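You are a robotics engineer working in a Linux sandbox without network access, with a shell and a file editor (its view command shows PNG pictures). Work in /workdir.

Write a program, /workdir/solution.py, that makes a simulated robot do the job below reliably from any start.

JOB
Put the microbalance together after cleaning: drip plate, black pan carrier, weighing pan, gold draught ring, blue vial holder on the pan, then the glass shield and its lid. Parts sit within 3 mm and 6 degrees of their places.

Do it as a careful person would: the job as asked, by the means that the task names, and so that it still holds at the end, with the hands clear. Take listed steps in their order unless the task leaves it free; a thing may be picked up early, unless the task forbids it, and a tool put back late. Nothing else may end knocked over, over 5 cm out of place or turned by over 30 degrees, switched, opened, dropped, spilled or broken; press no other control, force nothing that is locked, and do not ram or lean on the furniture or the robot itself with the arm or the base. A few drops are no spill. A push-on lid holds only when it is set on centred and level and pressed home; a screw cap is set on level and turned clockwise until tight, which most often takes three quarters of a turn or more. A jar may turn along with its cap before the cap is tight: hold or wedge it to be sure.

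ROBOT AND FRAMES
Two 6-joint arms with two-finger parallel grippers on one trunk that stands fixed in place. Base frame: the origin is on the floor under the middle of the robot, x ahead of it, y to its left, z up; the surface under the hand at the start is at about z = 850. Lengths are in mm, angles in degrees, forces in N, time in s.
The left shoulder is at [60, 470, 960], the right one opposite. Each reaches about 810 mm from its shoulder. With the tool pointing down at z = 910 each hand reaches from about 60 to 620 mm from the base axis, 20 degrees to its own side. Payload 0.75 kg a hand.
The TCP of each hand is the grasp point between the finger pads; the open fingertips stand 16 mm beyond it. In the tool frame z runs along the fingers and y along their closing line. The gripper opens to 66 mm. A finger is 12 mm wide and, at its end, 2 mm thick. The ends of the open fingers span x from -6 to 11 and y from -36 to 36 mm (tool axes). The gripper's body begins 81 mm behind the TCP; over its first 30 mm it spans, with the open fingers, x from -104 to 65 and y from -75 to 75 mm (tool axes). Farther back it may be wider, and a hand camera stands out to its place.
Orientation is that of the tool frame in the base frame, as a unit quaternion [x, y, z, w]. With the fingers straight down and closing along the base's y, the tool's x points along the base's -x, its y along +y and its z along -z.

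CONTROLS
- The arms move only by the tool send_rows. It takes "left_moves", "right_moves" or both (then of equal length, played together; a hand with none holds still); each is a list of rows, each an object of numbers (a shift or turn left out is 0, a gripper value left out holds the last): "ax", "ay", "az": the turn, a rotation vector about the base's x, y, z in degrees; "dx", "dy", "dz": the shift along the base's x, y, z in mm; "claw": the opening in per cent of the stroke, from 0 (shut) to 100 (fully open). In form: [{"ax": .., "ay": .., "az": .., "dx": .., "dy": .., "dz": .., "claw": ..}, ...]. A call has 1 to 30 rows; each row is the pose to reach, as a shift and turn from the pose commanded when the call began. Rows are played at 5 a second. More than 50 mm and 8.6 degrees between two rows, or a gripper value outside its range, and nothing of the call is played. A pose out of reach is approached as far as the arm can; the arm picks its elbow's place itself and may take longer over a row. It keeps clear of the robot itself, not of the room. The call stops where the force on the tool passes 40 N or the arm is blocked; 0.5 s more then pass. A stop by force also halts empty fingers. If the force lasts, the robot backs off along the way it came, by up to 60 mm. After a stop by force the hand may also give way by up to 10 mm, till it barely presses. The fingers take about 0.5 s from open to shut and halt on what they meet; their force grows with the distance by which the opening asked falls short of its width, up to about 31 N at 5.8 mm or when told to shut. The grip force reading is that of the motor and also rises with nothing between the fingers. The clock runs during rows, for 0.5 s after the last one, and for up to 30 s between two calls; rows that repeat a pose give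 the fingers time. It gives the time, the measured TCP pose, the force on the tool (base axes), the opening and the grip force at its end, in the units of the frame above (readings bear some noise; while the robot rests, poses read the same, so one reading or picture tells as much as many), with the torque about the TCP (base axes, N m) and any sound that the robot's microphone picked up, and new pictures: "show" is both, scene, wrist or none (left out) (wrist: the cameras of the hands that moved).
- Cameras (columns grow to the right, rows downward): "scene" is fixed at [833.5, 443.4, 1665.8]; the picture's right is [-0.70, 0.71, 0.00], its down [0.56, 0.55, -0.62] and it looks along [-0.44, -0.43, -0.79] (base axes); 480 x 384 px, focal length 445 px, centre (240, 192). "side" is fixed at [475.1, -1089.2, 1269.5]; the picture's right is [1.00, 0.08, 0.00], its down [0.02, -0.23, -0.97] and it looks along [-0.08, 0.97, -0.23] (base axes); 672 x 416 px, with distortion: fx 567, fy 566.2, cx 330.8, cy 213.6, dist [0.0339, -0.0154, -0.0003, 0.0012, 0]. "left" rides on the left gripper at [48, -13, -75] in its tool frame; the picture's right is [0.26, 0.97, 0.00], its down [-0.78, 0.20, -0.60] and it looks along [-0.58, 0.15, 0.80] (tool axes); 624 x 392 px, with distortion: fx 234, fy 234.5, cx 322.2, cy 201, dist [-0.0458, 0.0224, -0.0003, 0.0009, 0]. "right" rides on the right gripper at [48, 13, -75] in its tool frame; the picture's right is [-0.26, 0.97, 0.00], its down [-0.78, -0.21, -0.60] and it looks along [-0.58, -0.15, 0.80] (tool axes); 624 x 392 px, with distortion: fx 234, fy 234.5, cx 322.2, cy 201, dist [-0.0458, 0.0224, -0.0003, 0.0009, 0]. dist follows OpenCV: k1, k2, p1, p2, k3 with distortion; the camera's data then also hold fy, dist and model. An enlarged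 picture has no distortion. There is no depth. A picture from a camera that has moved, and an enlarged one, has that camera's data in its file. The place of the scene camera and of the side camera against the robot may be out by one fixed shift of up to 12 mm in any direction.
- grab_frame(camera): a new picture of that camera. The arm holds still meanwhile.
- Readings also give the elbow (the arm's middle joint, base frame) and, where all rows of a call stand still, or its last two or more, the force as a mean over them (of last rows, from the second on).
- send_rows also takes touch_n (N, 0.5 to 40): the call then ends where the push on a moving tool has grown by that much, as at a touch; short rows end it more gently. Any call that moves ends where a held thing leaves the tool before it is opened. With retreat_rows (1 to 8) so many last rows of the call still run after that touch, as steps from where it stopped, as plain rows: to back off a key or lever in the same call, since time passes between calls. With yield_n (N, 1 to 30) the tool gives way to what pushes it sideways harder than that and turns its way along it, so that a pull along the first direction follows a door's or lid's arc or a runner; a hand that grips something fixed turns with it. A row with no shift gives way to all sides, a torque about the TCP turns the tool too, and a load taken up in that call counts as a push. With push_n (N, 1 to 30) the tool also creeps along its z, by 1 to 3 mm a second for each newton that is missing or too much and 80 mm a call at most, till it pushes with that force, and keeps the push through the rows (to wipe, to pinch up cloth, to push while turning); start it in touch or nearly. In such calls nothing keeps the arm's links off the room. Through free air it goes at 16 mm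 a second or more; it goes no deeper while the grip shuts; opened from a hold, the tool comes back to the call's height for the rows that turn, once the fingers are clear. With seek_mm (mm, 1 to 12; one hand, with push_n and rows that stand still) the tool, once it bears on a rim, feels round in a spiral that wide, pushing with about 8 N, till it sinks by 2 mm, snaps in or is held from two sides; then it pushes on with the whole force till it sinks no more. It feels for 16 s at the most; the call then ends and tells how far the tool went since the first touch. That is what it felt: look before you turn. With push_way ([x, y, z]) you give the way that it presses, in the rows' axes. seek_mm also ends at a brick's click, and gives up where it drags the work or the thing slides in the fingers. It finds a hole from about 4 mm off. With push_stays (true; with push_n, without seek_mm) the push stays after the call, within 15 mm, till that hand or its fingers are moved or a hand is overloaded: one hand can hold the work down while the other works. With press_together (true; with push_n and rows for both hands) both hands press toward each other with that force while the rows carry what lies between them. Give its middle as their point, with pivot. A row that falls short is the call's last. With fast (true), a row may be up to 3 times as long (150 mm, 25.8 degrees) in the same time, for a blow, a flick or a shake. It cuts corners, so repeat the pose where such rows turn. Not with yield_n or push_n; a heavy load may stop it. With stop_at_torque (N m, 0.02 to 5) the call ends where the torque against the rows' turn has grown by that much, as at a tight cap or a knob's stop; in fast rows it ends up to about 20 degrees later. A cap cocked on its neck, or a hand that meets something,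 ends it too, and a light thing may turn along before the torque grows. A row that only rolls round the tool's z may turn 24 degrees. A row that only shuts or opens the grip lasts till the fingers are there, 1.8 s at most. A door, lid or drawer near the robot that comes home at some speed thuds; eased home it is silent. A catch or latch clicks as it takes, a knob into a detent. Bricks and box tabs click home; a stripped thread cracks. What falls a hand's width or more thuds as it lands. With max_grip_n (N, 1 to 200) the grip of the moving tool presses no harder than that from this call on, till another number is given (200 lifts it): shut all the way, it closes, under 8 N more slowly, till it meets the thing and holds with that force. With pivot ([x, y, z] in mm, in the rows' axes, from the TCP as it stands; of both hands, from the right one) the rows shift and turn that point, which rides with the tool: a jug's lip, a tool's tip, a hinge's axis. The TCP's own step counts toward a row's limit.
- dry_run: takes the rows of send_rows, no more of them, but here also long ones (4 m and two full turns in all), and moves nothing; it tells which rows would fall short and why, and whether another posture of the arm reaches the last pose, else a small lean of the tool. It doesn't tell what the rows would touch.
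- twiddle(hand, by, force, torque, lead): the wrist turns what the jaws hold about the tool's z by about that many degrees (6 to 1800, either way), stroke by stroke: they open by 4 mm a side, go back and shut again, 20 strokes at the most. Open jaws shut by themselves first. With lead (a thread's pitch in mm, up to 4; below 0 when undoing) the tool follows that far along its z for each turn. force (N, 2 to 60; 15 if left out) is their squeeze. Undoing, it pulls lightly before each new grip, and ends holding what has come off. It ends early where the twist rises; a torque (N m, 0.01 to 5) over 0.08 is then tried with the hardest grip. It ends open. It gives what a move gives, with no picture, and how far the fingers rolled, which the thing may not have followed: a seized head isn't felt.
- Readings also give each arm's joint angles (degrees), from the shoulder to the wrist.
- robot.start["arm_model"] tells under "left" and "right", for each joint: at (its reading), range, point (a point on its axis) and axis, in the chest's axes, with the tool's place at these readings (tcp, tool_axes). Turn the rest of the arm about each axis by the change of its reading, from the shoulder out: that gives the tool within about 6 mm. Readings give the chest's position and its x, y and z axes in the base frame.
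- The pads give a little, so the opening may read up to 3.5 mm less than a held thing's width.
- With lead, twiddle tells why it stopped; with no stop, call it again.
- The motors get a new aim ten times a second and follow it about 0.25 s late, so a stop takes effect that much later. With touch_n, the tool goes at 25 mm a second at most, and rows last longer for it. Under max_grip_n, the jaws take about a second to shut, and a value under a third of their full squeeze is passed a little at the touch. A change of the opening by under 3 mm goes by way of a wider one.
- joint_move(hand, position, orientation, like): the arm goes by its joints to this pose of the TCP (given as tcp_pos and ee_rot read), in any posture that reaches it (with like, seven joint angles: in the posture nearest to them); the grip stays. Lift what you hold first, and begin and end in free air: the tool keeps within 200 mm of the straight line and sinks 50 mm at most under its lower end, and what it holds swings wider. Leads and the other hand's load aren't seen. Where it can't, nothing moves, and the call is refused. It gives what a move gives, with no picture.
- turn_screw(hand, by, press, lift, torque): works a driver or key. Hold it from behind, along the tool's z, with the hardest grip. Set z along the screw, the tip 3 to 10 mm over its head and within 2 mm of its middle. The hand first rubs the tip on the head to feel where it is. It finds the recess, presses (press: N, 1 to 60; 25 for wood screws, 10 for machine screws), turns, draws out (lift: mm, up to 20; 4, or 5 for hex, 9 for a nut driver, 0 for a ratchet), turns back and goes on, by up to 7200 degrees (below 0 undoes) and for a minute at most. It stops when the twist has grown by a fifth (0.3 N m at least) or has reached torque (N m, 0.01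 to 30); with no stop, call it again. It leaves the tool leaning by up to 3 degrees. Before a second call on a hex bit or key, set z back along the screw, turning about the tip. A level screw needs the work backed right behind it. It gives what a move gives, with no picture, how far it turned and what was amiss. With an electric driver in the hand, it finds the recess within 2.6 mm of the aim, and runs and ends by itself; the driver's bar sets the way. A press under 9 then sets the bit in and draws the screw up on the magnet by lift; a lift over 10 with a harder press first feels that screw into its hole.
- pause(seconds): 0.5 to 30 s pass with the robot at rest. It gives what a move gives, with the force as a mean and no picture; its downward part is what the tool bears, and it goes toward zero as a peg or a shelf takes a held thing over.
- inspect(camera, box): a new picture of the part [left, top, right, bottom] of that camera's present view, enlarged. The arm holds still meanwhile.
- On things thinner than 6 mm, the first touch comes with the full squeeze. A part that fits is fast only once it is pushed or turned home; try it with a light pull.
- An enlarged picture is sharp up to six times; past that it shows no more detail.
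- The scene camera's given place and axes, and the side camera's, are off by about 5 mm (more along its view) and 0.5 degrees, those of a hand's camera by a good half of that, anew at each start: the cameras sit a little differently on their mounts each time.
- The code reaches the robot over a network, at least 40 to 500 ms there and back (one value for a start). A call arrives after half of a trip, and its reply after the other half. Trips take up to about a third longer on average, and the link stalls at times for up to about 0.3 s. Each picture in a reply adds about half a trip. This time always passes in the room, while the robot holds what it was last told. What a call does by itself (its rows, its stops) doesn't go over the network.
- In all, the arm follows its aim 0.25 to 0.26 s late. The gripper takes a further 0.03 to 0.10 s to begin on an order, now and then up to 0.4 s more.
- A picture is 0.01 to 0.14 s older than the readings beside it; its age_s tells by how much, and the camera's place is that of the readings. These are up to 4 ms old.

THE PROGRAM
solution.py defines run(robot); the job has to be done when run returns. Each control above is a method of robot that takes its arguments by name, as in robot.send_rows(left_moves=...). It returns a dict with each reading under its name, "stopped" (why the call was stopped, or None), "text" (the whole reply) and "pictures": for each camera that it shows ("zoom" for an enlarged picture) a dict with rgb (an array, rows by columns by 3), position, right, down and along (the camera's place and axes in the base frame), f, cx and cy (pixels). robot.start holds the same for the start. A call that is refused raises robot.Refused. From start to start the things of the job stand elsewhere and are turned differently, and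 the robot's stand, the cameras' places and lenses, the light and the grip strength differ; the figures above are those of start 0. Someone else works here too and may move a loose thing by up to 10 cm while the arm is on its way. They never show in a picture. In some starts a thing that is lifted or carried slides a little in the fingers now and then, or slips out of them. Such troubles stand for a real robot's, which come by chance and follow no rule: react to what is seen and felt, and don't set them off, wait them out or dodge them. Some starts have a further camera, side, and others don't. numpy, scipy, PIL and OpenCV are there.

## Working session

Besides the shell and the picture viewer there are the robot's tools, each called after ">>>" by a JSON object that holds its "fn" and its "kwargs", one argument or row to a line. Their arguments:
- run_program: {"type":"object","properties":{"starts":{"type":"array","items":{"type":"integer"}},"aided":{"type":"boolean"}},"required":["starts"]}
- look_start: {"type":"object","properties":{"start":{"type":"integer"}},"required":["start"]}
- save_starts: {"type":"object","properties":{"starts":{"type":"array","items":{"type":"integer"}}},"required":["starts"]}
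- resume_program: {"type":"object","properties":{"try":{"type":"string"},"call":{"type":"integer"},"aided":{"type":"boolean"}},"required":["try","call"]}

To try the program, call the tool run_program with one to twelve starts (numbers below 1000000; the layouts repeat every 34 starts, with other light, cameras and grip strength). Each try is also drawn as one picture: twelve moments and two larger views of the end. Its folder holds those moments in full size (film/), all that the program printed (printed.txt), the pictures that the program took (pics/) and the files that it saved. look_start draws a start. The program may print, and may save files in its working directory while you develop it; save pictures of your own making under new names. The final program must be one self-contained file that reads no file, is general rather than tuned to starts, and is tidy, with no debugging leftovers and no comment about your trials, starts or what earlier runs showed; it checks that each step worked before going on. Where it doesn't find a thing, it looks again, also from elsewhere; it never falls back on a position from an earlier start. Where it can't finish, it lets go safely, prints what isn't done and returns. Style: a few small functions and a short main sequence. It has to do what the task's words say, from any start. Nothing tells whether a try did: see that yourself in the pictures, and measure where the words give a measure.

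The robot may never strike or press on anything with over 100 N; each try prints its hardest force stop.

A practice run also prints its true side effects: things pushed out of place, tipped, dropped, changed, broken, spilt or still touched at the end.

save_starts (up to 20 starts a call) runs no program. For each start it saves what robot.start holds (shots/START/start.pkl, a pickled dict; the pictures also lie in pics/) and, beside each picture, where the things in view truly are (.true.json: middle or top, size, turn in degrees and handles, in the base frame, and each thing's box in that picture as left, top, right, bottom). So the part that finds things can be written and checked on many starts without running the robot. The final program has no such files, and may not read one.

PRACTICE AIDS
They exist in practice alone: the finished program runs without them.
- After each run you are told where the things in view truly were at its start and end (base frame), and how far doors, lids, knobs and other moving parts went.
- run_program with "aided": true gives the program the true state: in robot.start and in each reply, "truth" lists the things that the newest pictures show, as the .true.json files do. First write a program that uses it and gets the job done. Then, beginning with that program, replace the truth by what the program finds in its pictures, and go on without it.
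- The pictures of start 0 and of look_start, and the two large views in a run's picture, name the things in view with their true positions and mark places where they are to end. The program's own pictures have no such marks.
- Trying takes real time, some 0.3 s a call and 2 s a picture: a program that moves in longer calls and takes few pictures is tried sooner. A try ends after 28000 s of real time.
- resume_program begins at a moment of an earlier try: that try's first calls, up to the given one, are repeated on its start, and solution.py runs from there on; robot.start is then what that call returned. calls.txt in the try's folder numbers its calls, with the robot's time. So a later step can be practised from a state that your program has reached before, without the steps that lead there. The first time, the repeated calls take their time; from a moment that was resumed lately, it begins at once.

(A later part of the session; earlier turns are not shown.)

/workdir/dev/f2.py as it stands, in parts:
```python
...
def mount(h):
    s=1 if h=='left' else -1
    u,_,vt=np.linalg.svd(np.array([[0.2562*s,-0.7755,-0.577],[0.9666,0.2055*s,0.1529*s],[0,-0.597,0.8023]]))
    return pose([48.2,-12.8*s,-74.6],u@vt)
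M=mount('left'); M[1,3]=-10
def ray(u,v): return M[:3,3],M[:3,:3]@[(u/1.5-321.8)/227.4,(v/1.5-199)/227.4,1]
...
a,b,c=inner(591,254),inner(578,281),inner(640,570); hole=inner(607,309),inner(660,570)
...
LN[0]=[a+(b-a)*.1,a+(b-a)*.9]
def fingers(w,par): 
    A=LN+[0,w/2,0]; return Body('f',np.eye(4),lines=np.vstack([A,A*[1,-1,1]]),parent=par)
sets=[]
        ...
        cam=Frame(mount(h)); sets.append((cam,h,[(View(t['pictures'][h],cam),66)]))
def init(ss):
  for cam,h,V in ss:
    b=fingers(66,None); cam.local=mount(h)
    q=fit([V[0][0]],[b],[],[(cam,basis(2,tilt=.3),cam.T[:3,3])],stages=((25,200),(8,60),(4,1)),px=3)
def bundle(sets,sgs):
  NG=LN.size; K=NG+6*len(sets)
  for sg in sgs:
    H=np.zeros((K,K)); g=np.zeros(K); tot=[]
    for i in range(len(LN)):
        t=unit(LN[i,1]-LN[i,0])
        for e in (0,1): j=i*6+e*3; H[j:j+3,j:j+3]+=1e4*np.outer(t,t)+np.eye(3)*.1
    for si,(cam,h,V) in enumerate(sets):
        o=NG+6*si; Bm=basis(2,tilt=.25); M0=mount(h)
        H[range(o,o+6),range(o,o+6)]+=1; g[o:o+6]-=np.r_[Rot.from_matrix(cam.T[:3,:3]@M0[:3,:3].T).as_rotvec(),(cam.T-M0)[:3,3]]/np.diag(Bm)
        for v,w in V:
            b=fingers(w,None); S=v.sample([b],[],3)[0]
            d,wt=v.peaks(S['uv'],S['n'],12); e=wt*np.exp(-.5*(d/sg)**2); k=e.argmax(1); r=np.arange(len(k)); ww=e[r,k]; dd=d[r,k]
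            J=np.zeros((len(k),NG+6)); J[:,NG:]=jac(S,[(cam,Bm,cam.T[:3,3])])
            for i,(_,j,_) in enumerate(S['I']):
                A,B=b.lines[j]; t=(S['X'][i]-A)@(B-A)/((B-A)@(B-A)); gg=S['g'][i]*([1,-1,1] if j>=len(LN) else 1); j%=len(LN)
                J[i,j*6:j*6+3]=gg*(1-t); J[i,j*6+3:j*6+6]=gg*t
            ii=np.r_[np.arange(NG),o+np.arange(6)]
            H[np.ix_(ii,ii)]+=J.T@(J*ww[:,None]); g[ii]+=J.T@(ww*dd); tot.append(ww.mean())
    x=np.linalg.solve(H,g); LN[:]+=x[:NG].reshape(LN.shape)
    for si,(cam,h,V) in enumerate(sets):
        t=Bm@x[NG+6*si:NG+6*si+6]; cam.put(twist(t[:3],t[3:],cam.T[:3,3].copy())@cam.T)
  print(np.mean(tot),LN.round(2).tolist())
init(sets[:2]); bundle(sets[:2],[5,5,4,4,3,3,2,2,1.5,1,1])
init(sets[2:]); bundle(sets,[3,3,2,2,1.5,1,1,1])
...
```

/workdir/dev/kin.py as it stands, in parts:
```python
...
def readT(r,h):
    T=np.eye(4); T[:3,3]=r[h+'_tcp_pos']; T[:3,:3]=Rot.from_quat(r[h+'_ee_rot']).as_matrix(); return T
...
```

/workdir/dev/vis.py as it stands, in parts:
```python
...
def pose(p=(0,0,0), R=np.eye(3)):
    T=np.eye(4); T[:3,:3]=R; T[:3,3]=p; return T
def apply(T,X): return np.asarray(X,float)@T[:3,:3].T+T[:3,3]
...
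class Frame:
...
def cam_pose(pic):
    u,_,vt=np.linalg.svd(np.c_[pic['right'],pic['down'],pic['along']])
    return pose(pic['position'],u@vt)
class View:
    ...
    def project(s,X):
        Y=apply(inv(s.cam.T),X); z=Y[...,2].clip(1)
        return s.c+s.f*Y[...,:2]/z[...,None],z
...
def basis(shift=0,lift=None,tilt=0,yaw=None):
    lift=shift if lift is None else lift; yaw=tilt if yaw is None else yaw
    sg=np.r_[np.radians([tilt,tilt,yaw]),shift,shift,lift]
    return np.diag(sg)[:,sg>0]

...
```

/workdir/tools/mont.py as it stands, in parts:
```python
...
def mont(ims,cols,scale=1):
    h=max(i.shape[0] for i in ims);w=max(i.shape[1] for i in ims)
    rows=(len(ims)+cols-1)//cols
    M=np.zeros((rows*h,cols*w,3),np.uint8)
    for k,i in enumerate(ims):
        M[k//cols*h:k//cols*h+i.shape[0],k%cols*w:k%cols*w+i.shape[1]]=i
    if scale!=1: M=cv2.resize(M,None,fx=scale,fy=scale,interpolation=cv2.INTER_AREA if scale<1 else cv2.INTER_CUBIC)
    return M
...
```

```bash
cd /workdir; python3 - <<'E'
s=open('dev/f2.py').read()
a=s.index("M=mount('left'); M[1,3]=-10"); b=s.index("def fingers")
s=s[:a]+'''LN=np.array([[[7,0.1,10.2],[-.8,-.1,9.7]],[[-1.56,-.15,10],[-22,4.5,-40]],[[7.7,2.3,9],[12.6,15.4,-17.5]],[[1.4,2,-8.5],[-8,4,-35]],[[1.8,2,-8.5],[5,3.5,-25]]])+[-2,0,5.]
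'''+s[b:]
s=s.replace("stages=((25,200),(8,60),(4,1)),px=3","stages=((25,400),(12,200),(4,1)),px=3").replace("basis(2,tilt=.3)","basis(3,tilt=.2)").replace("basis(2,tilt=.25)","basis(2.5,tilt=.2)")
s=s.replace("q=fit([V[0][0]],[b],[],","cam.local[:3,3]+=START.get(id(cam),0)\n    q=fit([V[0][0]],[b],[],")
s=s.replace("def init(ss):","START={id(sets[0][0]):np.array([-4,3.4,2.6]),id(sets[1][0]):np.array([0,-.6,-3.1])}\ndef init(ss):")
s=s.replace("init(sets[:2]); bundle(sets[:2],[5,5,4,4,3,3,2,2,1.5,1,1])","for c,h,V in sets[:2]: c.local[:3,3]+=START[id(c)]\nbundle(sets[:2],[3,3,2,2,1.5,1,1])")
open('dev/f2.py','w').write(s)
E
time python3 dev/f2.py
```

```text
0.72249365 [[[5.0, -0.08, 15.26], [-2.82, -0.14, 15.07]], [[-2.35, -0.11, 14.56], [-20.47, 5.0, -36.31]], [[7.83, 2.17, 14.37], [13.26, 14.06, -12.64]], [[0.83, 1.94, -4.0], [-8.48, 4.54, -30.49]], [[1.57, 1.89, -3.17], [4.76, 3.59, -19.65]]]
0.82251626 [[[4.99, -0.14, 15.55], [-2.84, -0.02, 15.4]], [[-1.58, -0.05, 14.29], [-19.85, 4.98, -36.54]], [[8.59, 2.47, 14.65], [14.12, 14.12, -12.44]], [[1.44, 2.01, -4.21], [-8.0, 4.57, -30.66]], [[2.46, 1.93, -2.99], [5.65, 3.58, -19.48]]]
0.8253288 [[[4.99, -0.15, 15.46], [-2.84, -0.02, 15.31]], [[-1.53, -0.06, 14.27], [-19.81, 4.98, -36.55]], [[8.59, 2.45, 14.64], [14.12, 14.1, -12.44]], [[1.49, 2.0, -4.23], [-7.97, 4.57, -30.67]], [[2.47, 1.92, -2.99], [5.66, 3.57, -19.48]]]
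[[-0.07  0.05  0.22 -1.38  3.59  3.3 ]
 [ 0.    0.14 -0.05  2.44 -0.65 -2.84]
 [ 0.15  0.02 -0.04 -1.88 -0.63  2.45]
 [ 0.28  0.07 -0.24 -1.28 -1.53  2.94]
 [ 0.09 -0.01 -0.06 -0.28  0.34 -2.38]
 [-0.05 -0.06  0.08 -2.64  0.87  1.82]
 [ 0.06  0.13 -0.05  0.94  0.88  1.39]
 [ 0.29 -0.02 -0.01  3.54 -2.04 -0.65]
 [ 0.24 -0.09 -0.47 -0.72  2.34 -1.75]
 [ 0.16 -0.23 -0.08  2.71 -2.93 -0.32]
 [-0.02  0.05  0.01  2.77  0.21 -1.14]
 [ 0.15 -0.1  -0.16 -0.96  2.67 -4.61]]
[ 0.   -0.01 -0.07 -0.23 -0.59 -0.47] [ 0.05  0.    0.03  0.21 -1.03  0.45] [0.14 0.08 0.15 2.31 1.78 2.56] [0.33 0.23 0.47 9.12 4.1  6.36]
real	0m27.146s
user	0m41.983s
sys	0m0.995s
```

View /workdir/view/a.png

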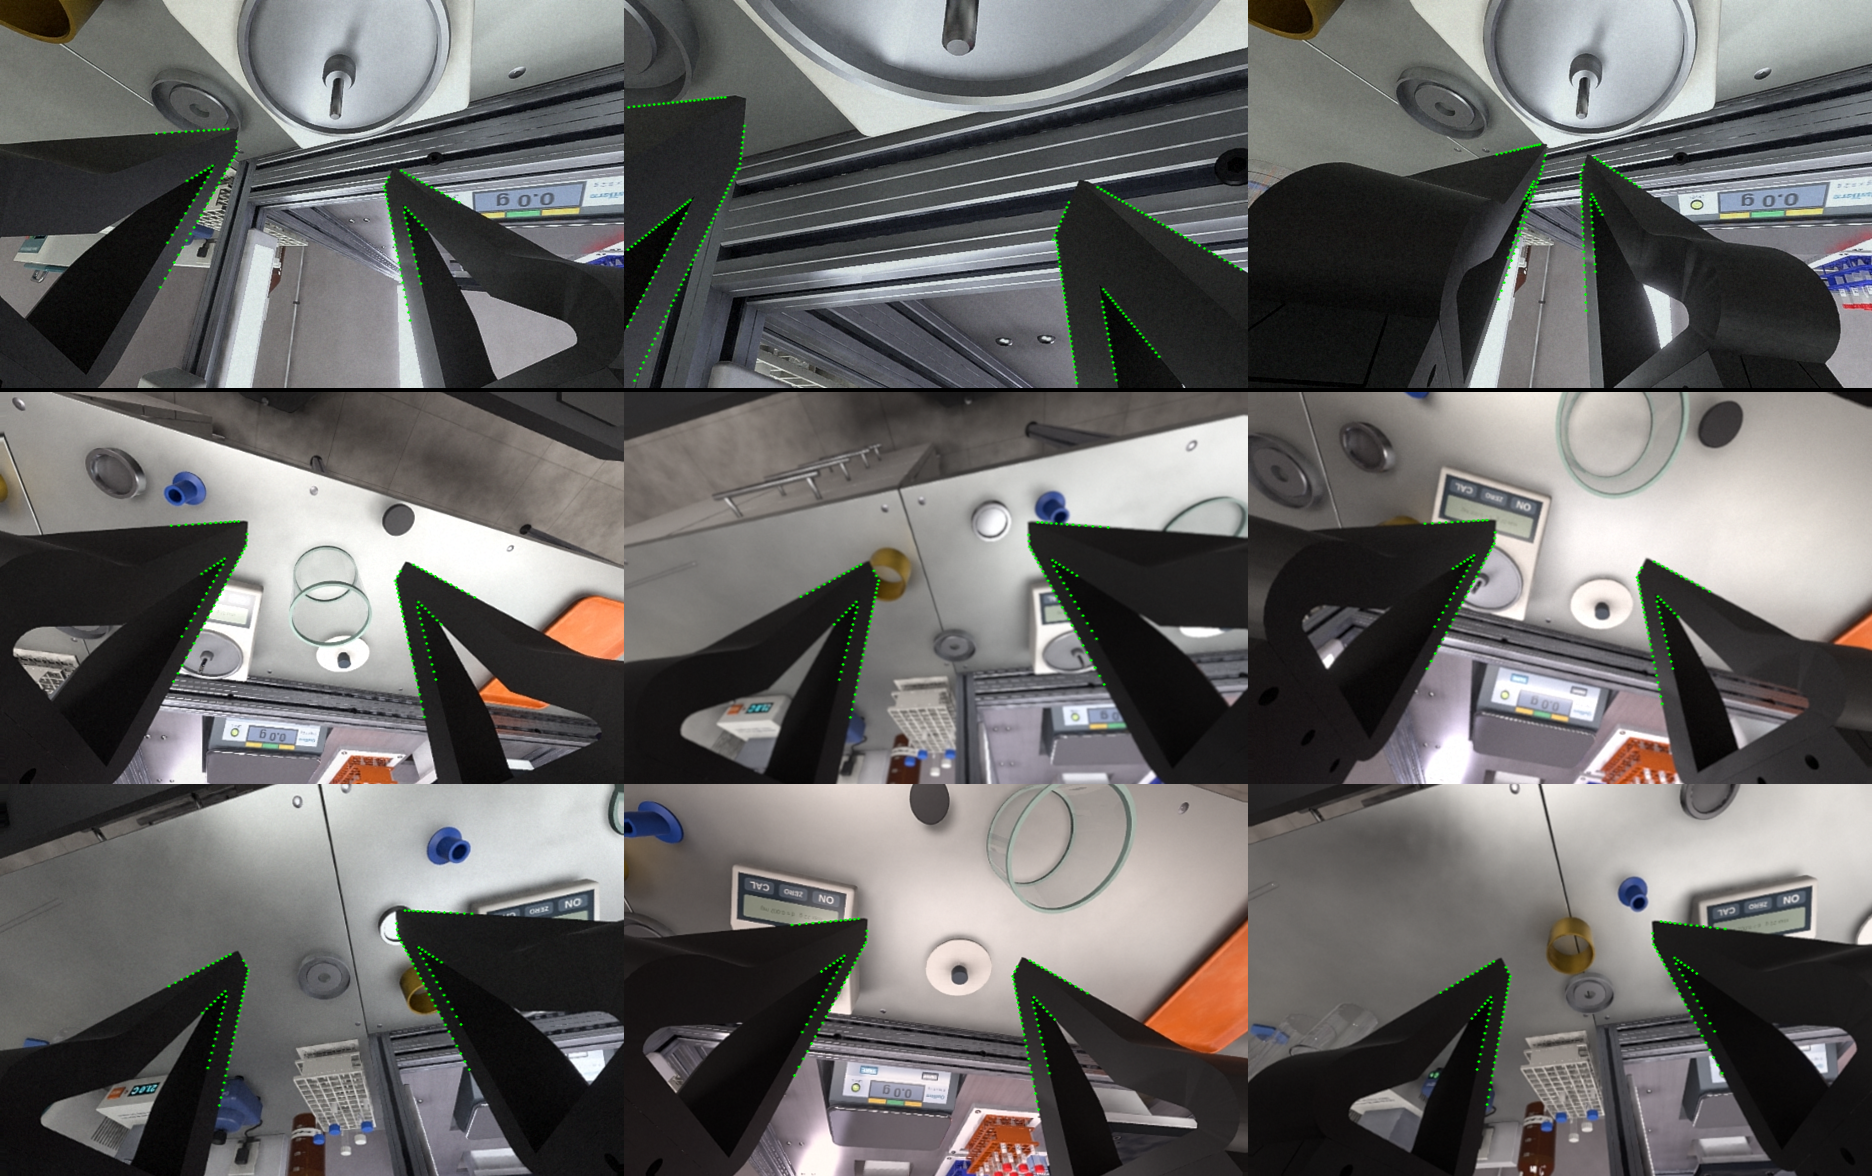

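```bash
cd /workdir
cat > dev/h1.py <<'E'
import sys,pickle,glob,itertools; sys.path[:0]=['dev','tools']
from kin import *; from vis import *; from geo import GEO; from mont import mont
G,starts=pickle.load(open('dev/bundle.pkl','rb')); cams,B,V,P0=starts[-1]
L=pickle.load(open('runs/005_start5/log.pkl','rb'))
P=[e for e in L if e[0]=='pic']
u,_,vt=np.linalg.svd(np.array([[0.2562,-0.7755,-0.577],[0.9666,0.2055,0.1529],[0,-0.597,0.8023]])); M=pose([48.2-1.38,-12.8+3.59,-74.6+3.3],u@vt)
bs=list(B.values()); cam=Frame(cam_pose(P[1][2])); v=View(P[1][2],cam)
print(fit([v],bs,bs,[(cam,basis(8,tilt=3),apply(cam.T,[0,0,100]))],stages=((70,400),(25,200),(8,60),(4,1)))[0])
Tt=cam.T@inv(M); print(Tt.round(3),readT(P[1][3],'left').round(3))
def box(x,y,z): return np.array(list(itertools.product(x,y,z)),float)
def hand(w):
    f=np.vstack([box((-1.2,8.5),(0,2.4),(15.4,)),box((-11,14.5),(2.7,14),(-12,)),box((-23,30),(6,26),(-45,)),box((-27,30),(6,30),(-75,))])+[0,w/2,0]
    return [f,f*[1,-1,1],box((-37,37),(-55,55),(-75,-100)),box((-30,30),(-30,30),(-100,-215)),box((-104,-30),(-24,24),(-85,-150)),box((37,66),(-26,0),(-68,-100))]
ims=[]
for e in P[2:4]+P[-2:]:
    v=View(e[2],cams[e[1]]); sc=1.5; im=cv2.resize((255*(v.rgb[:,:,::-1]/255.)**.55).astype(np.uint8),None,fx=sc,fy=sc)
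    T=Tt@inv(readT(P[1][3],'left'))@readT(e[3],'left')
    for H,c in zip(hand(e[3]['left_gripper_width']),[(0,255,0),(0,255,0),(0,0,255),(255,0,0),(255,0,255),(0,255,255)]):
        uv=v.project(apply(T,H))[0]*sc; cv2.polylines(im,[cv2.convexHull(uv.astype(np.int32))],True,c,1)
    ims.append(im)
cv2.imwrite('view/a.png',mont(ims,2))
E
python3 dev/h1.py
```

```text
0.4964013613868539
[[-6.28000e-01  6.51000e-01  4.27000e-01  4.69127e+02]
 [ 5.70000e-01  7.58000e-01 -3.17000e-01  1.38469e+02]
 [-5.30000e-01  4.40000e-02 -8.47000e-01  9.91657e+02]
 [ 0.00000e+00  0.00000e+00  0.00000e+00  1.00000e+00]] [[-6.780e-01  6.200e-01  3.960e-01  4.727e+02]
 [ 5.370e-01  7.850e-01 -3.090e-01  1.452e+02]
 [-5.020e-01  3.000e-03 -8.650e-01  9.885e+02]
 [ 0.000e+00  0.000e+00  0.000e+00  1.000e+00]]
```

View /workdir/view/a.png

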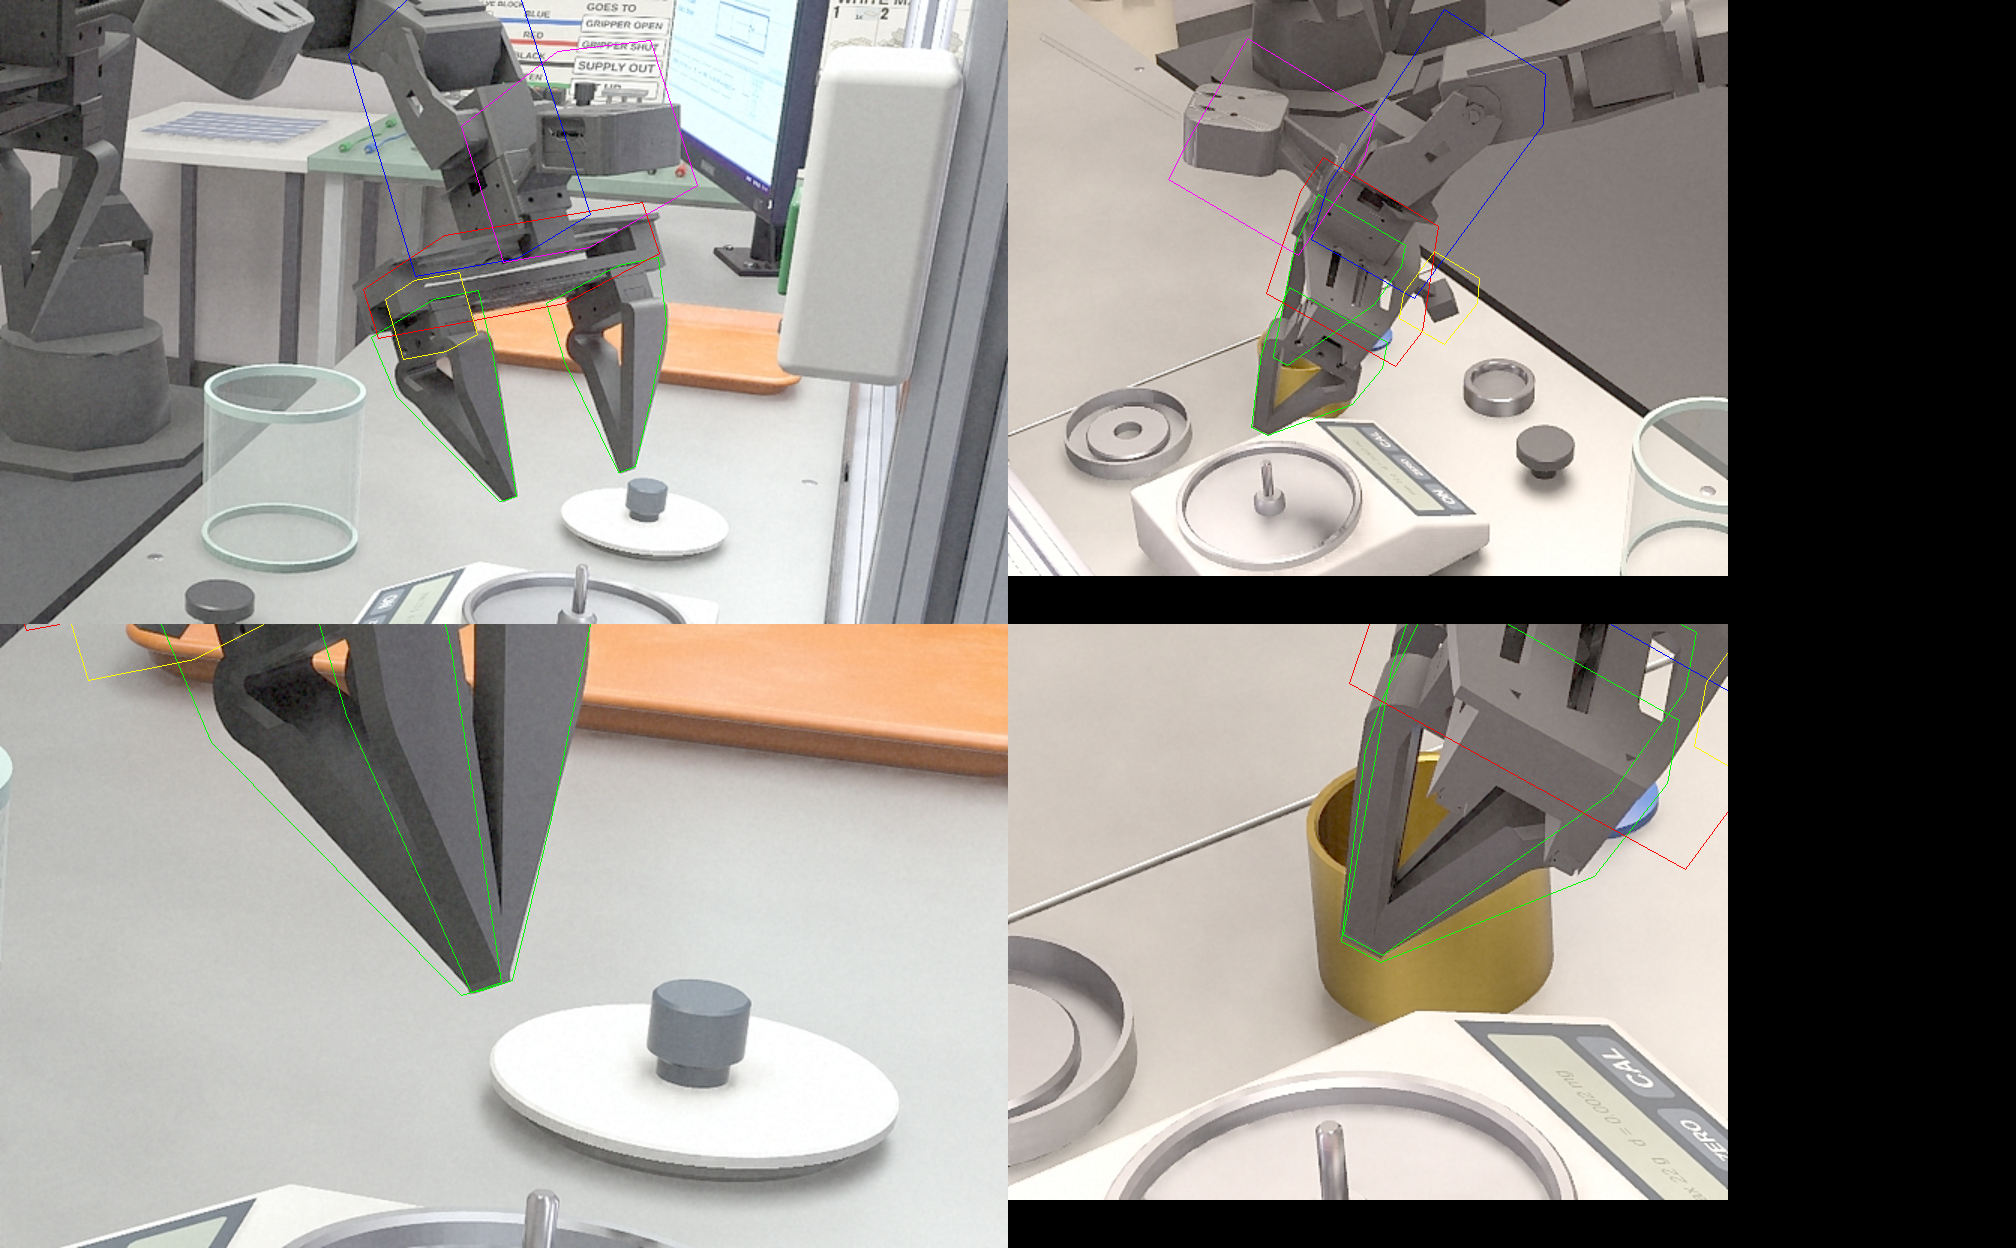

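```bash
cd /workdir; cat > dev/o1.py <<'E'
import sys,pickle,glob,itertools; sys.path[:0]=['dev','tools']
from kin import *; from vis import *; from geo import GEO; from mont import mont
G,starts=pickle.load(open('dev/bundle.pkl','rb'))
def box(x,y,z): return np.array(list(itertools.product(x,y,z)),float)
ims=[]
house=np.vstack([box((-116,60),(-64,64),(5,)),box((-116,),(-64,64),(20,)),box((-64,60),(-64,64),(51,))])
H=[house,box((75,125),(-232,-168),(235,345)),box((115,200),(-230,900),(0,45)),box((115,160),(-230,-170),(0,700)),box((-290,115),(-800,900),(0,-1))]
for k,s in ((3,32),(2,26),(4,5)):
  cams,B,V,P0=starts[k]; st=pickle.load(open(f'runs/006_start{s}/log.pkl','rb'))[0][1]; T=B['microbalance'].T
  for c in cams:
    v=View(st['pictures'][c],cams[c]); sc=1.5; im=cv2.resize(v.rgb[:,:,::-1],None,fx=sc,fy=sc)
    for h,col in zip(H,[(0,255,0),(0,0,255),(255,0,0),(255,0,255),(0,255,255)]):
        for a,b in itertools.combinations(h,2):
            if (a!=b).sum()==1:
                X=apply(T,np.linspace(a,b,30)); uv,z=v.project(X); uv=uv[z>100]
                if len(uv): cv2.polylines(im,[((uv+.5)*sc).astype(np.int32)],False,col,1)
    ims.append(im)
cv2.imwrite('view/a.png',mont(ims,2))
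E
python3 dev/o1.py
```

```text
(no output)
```

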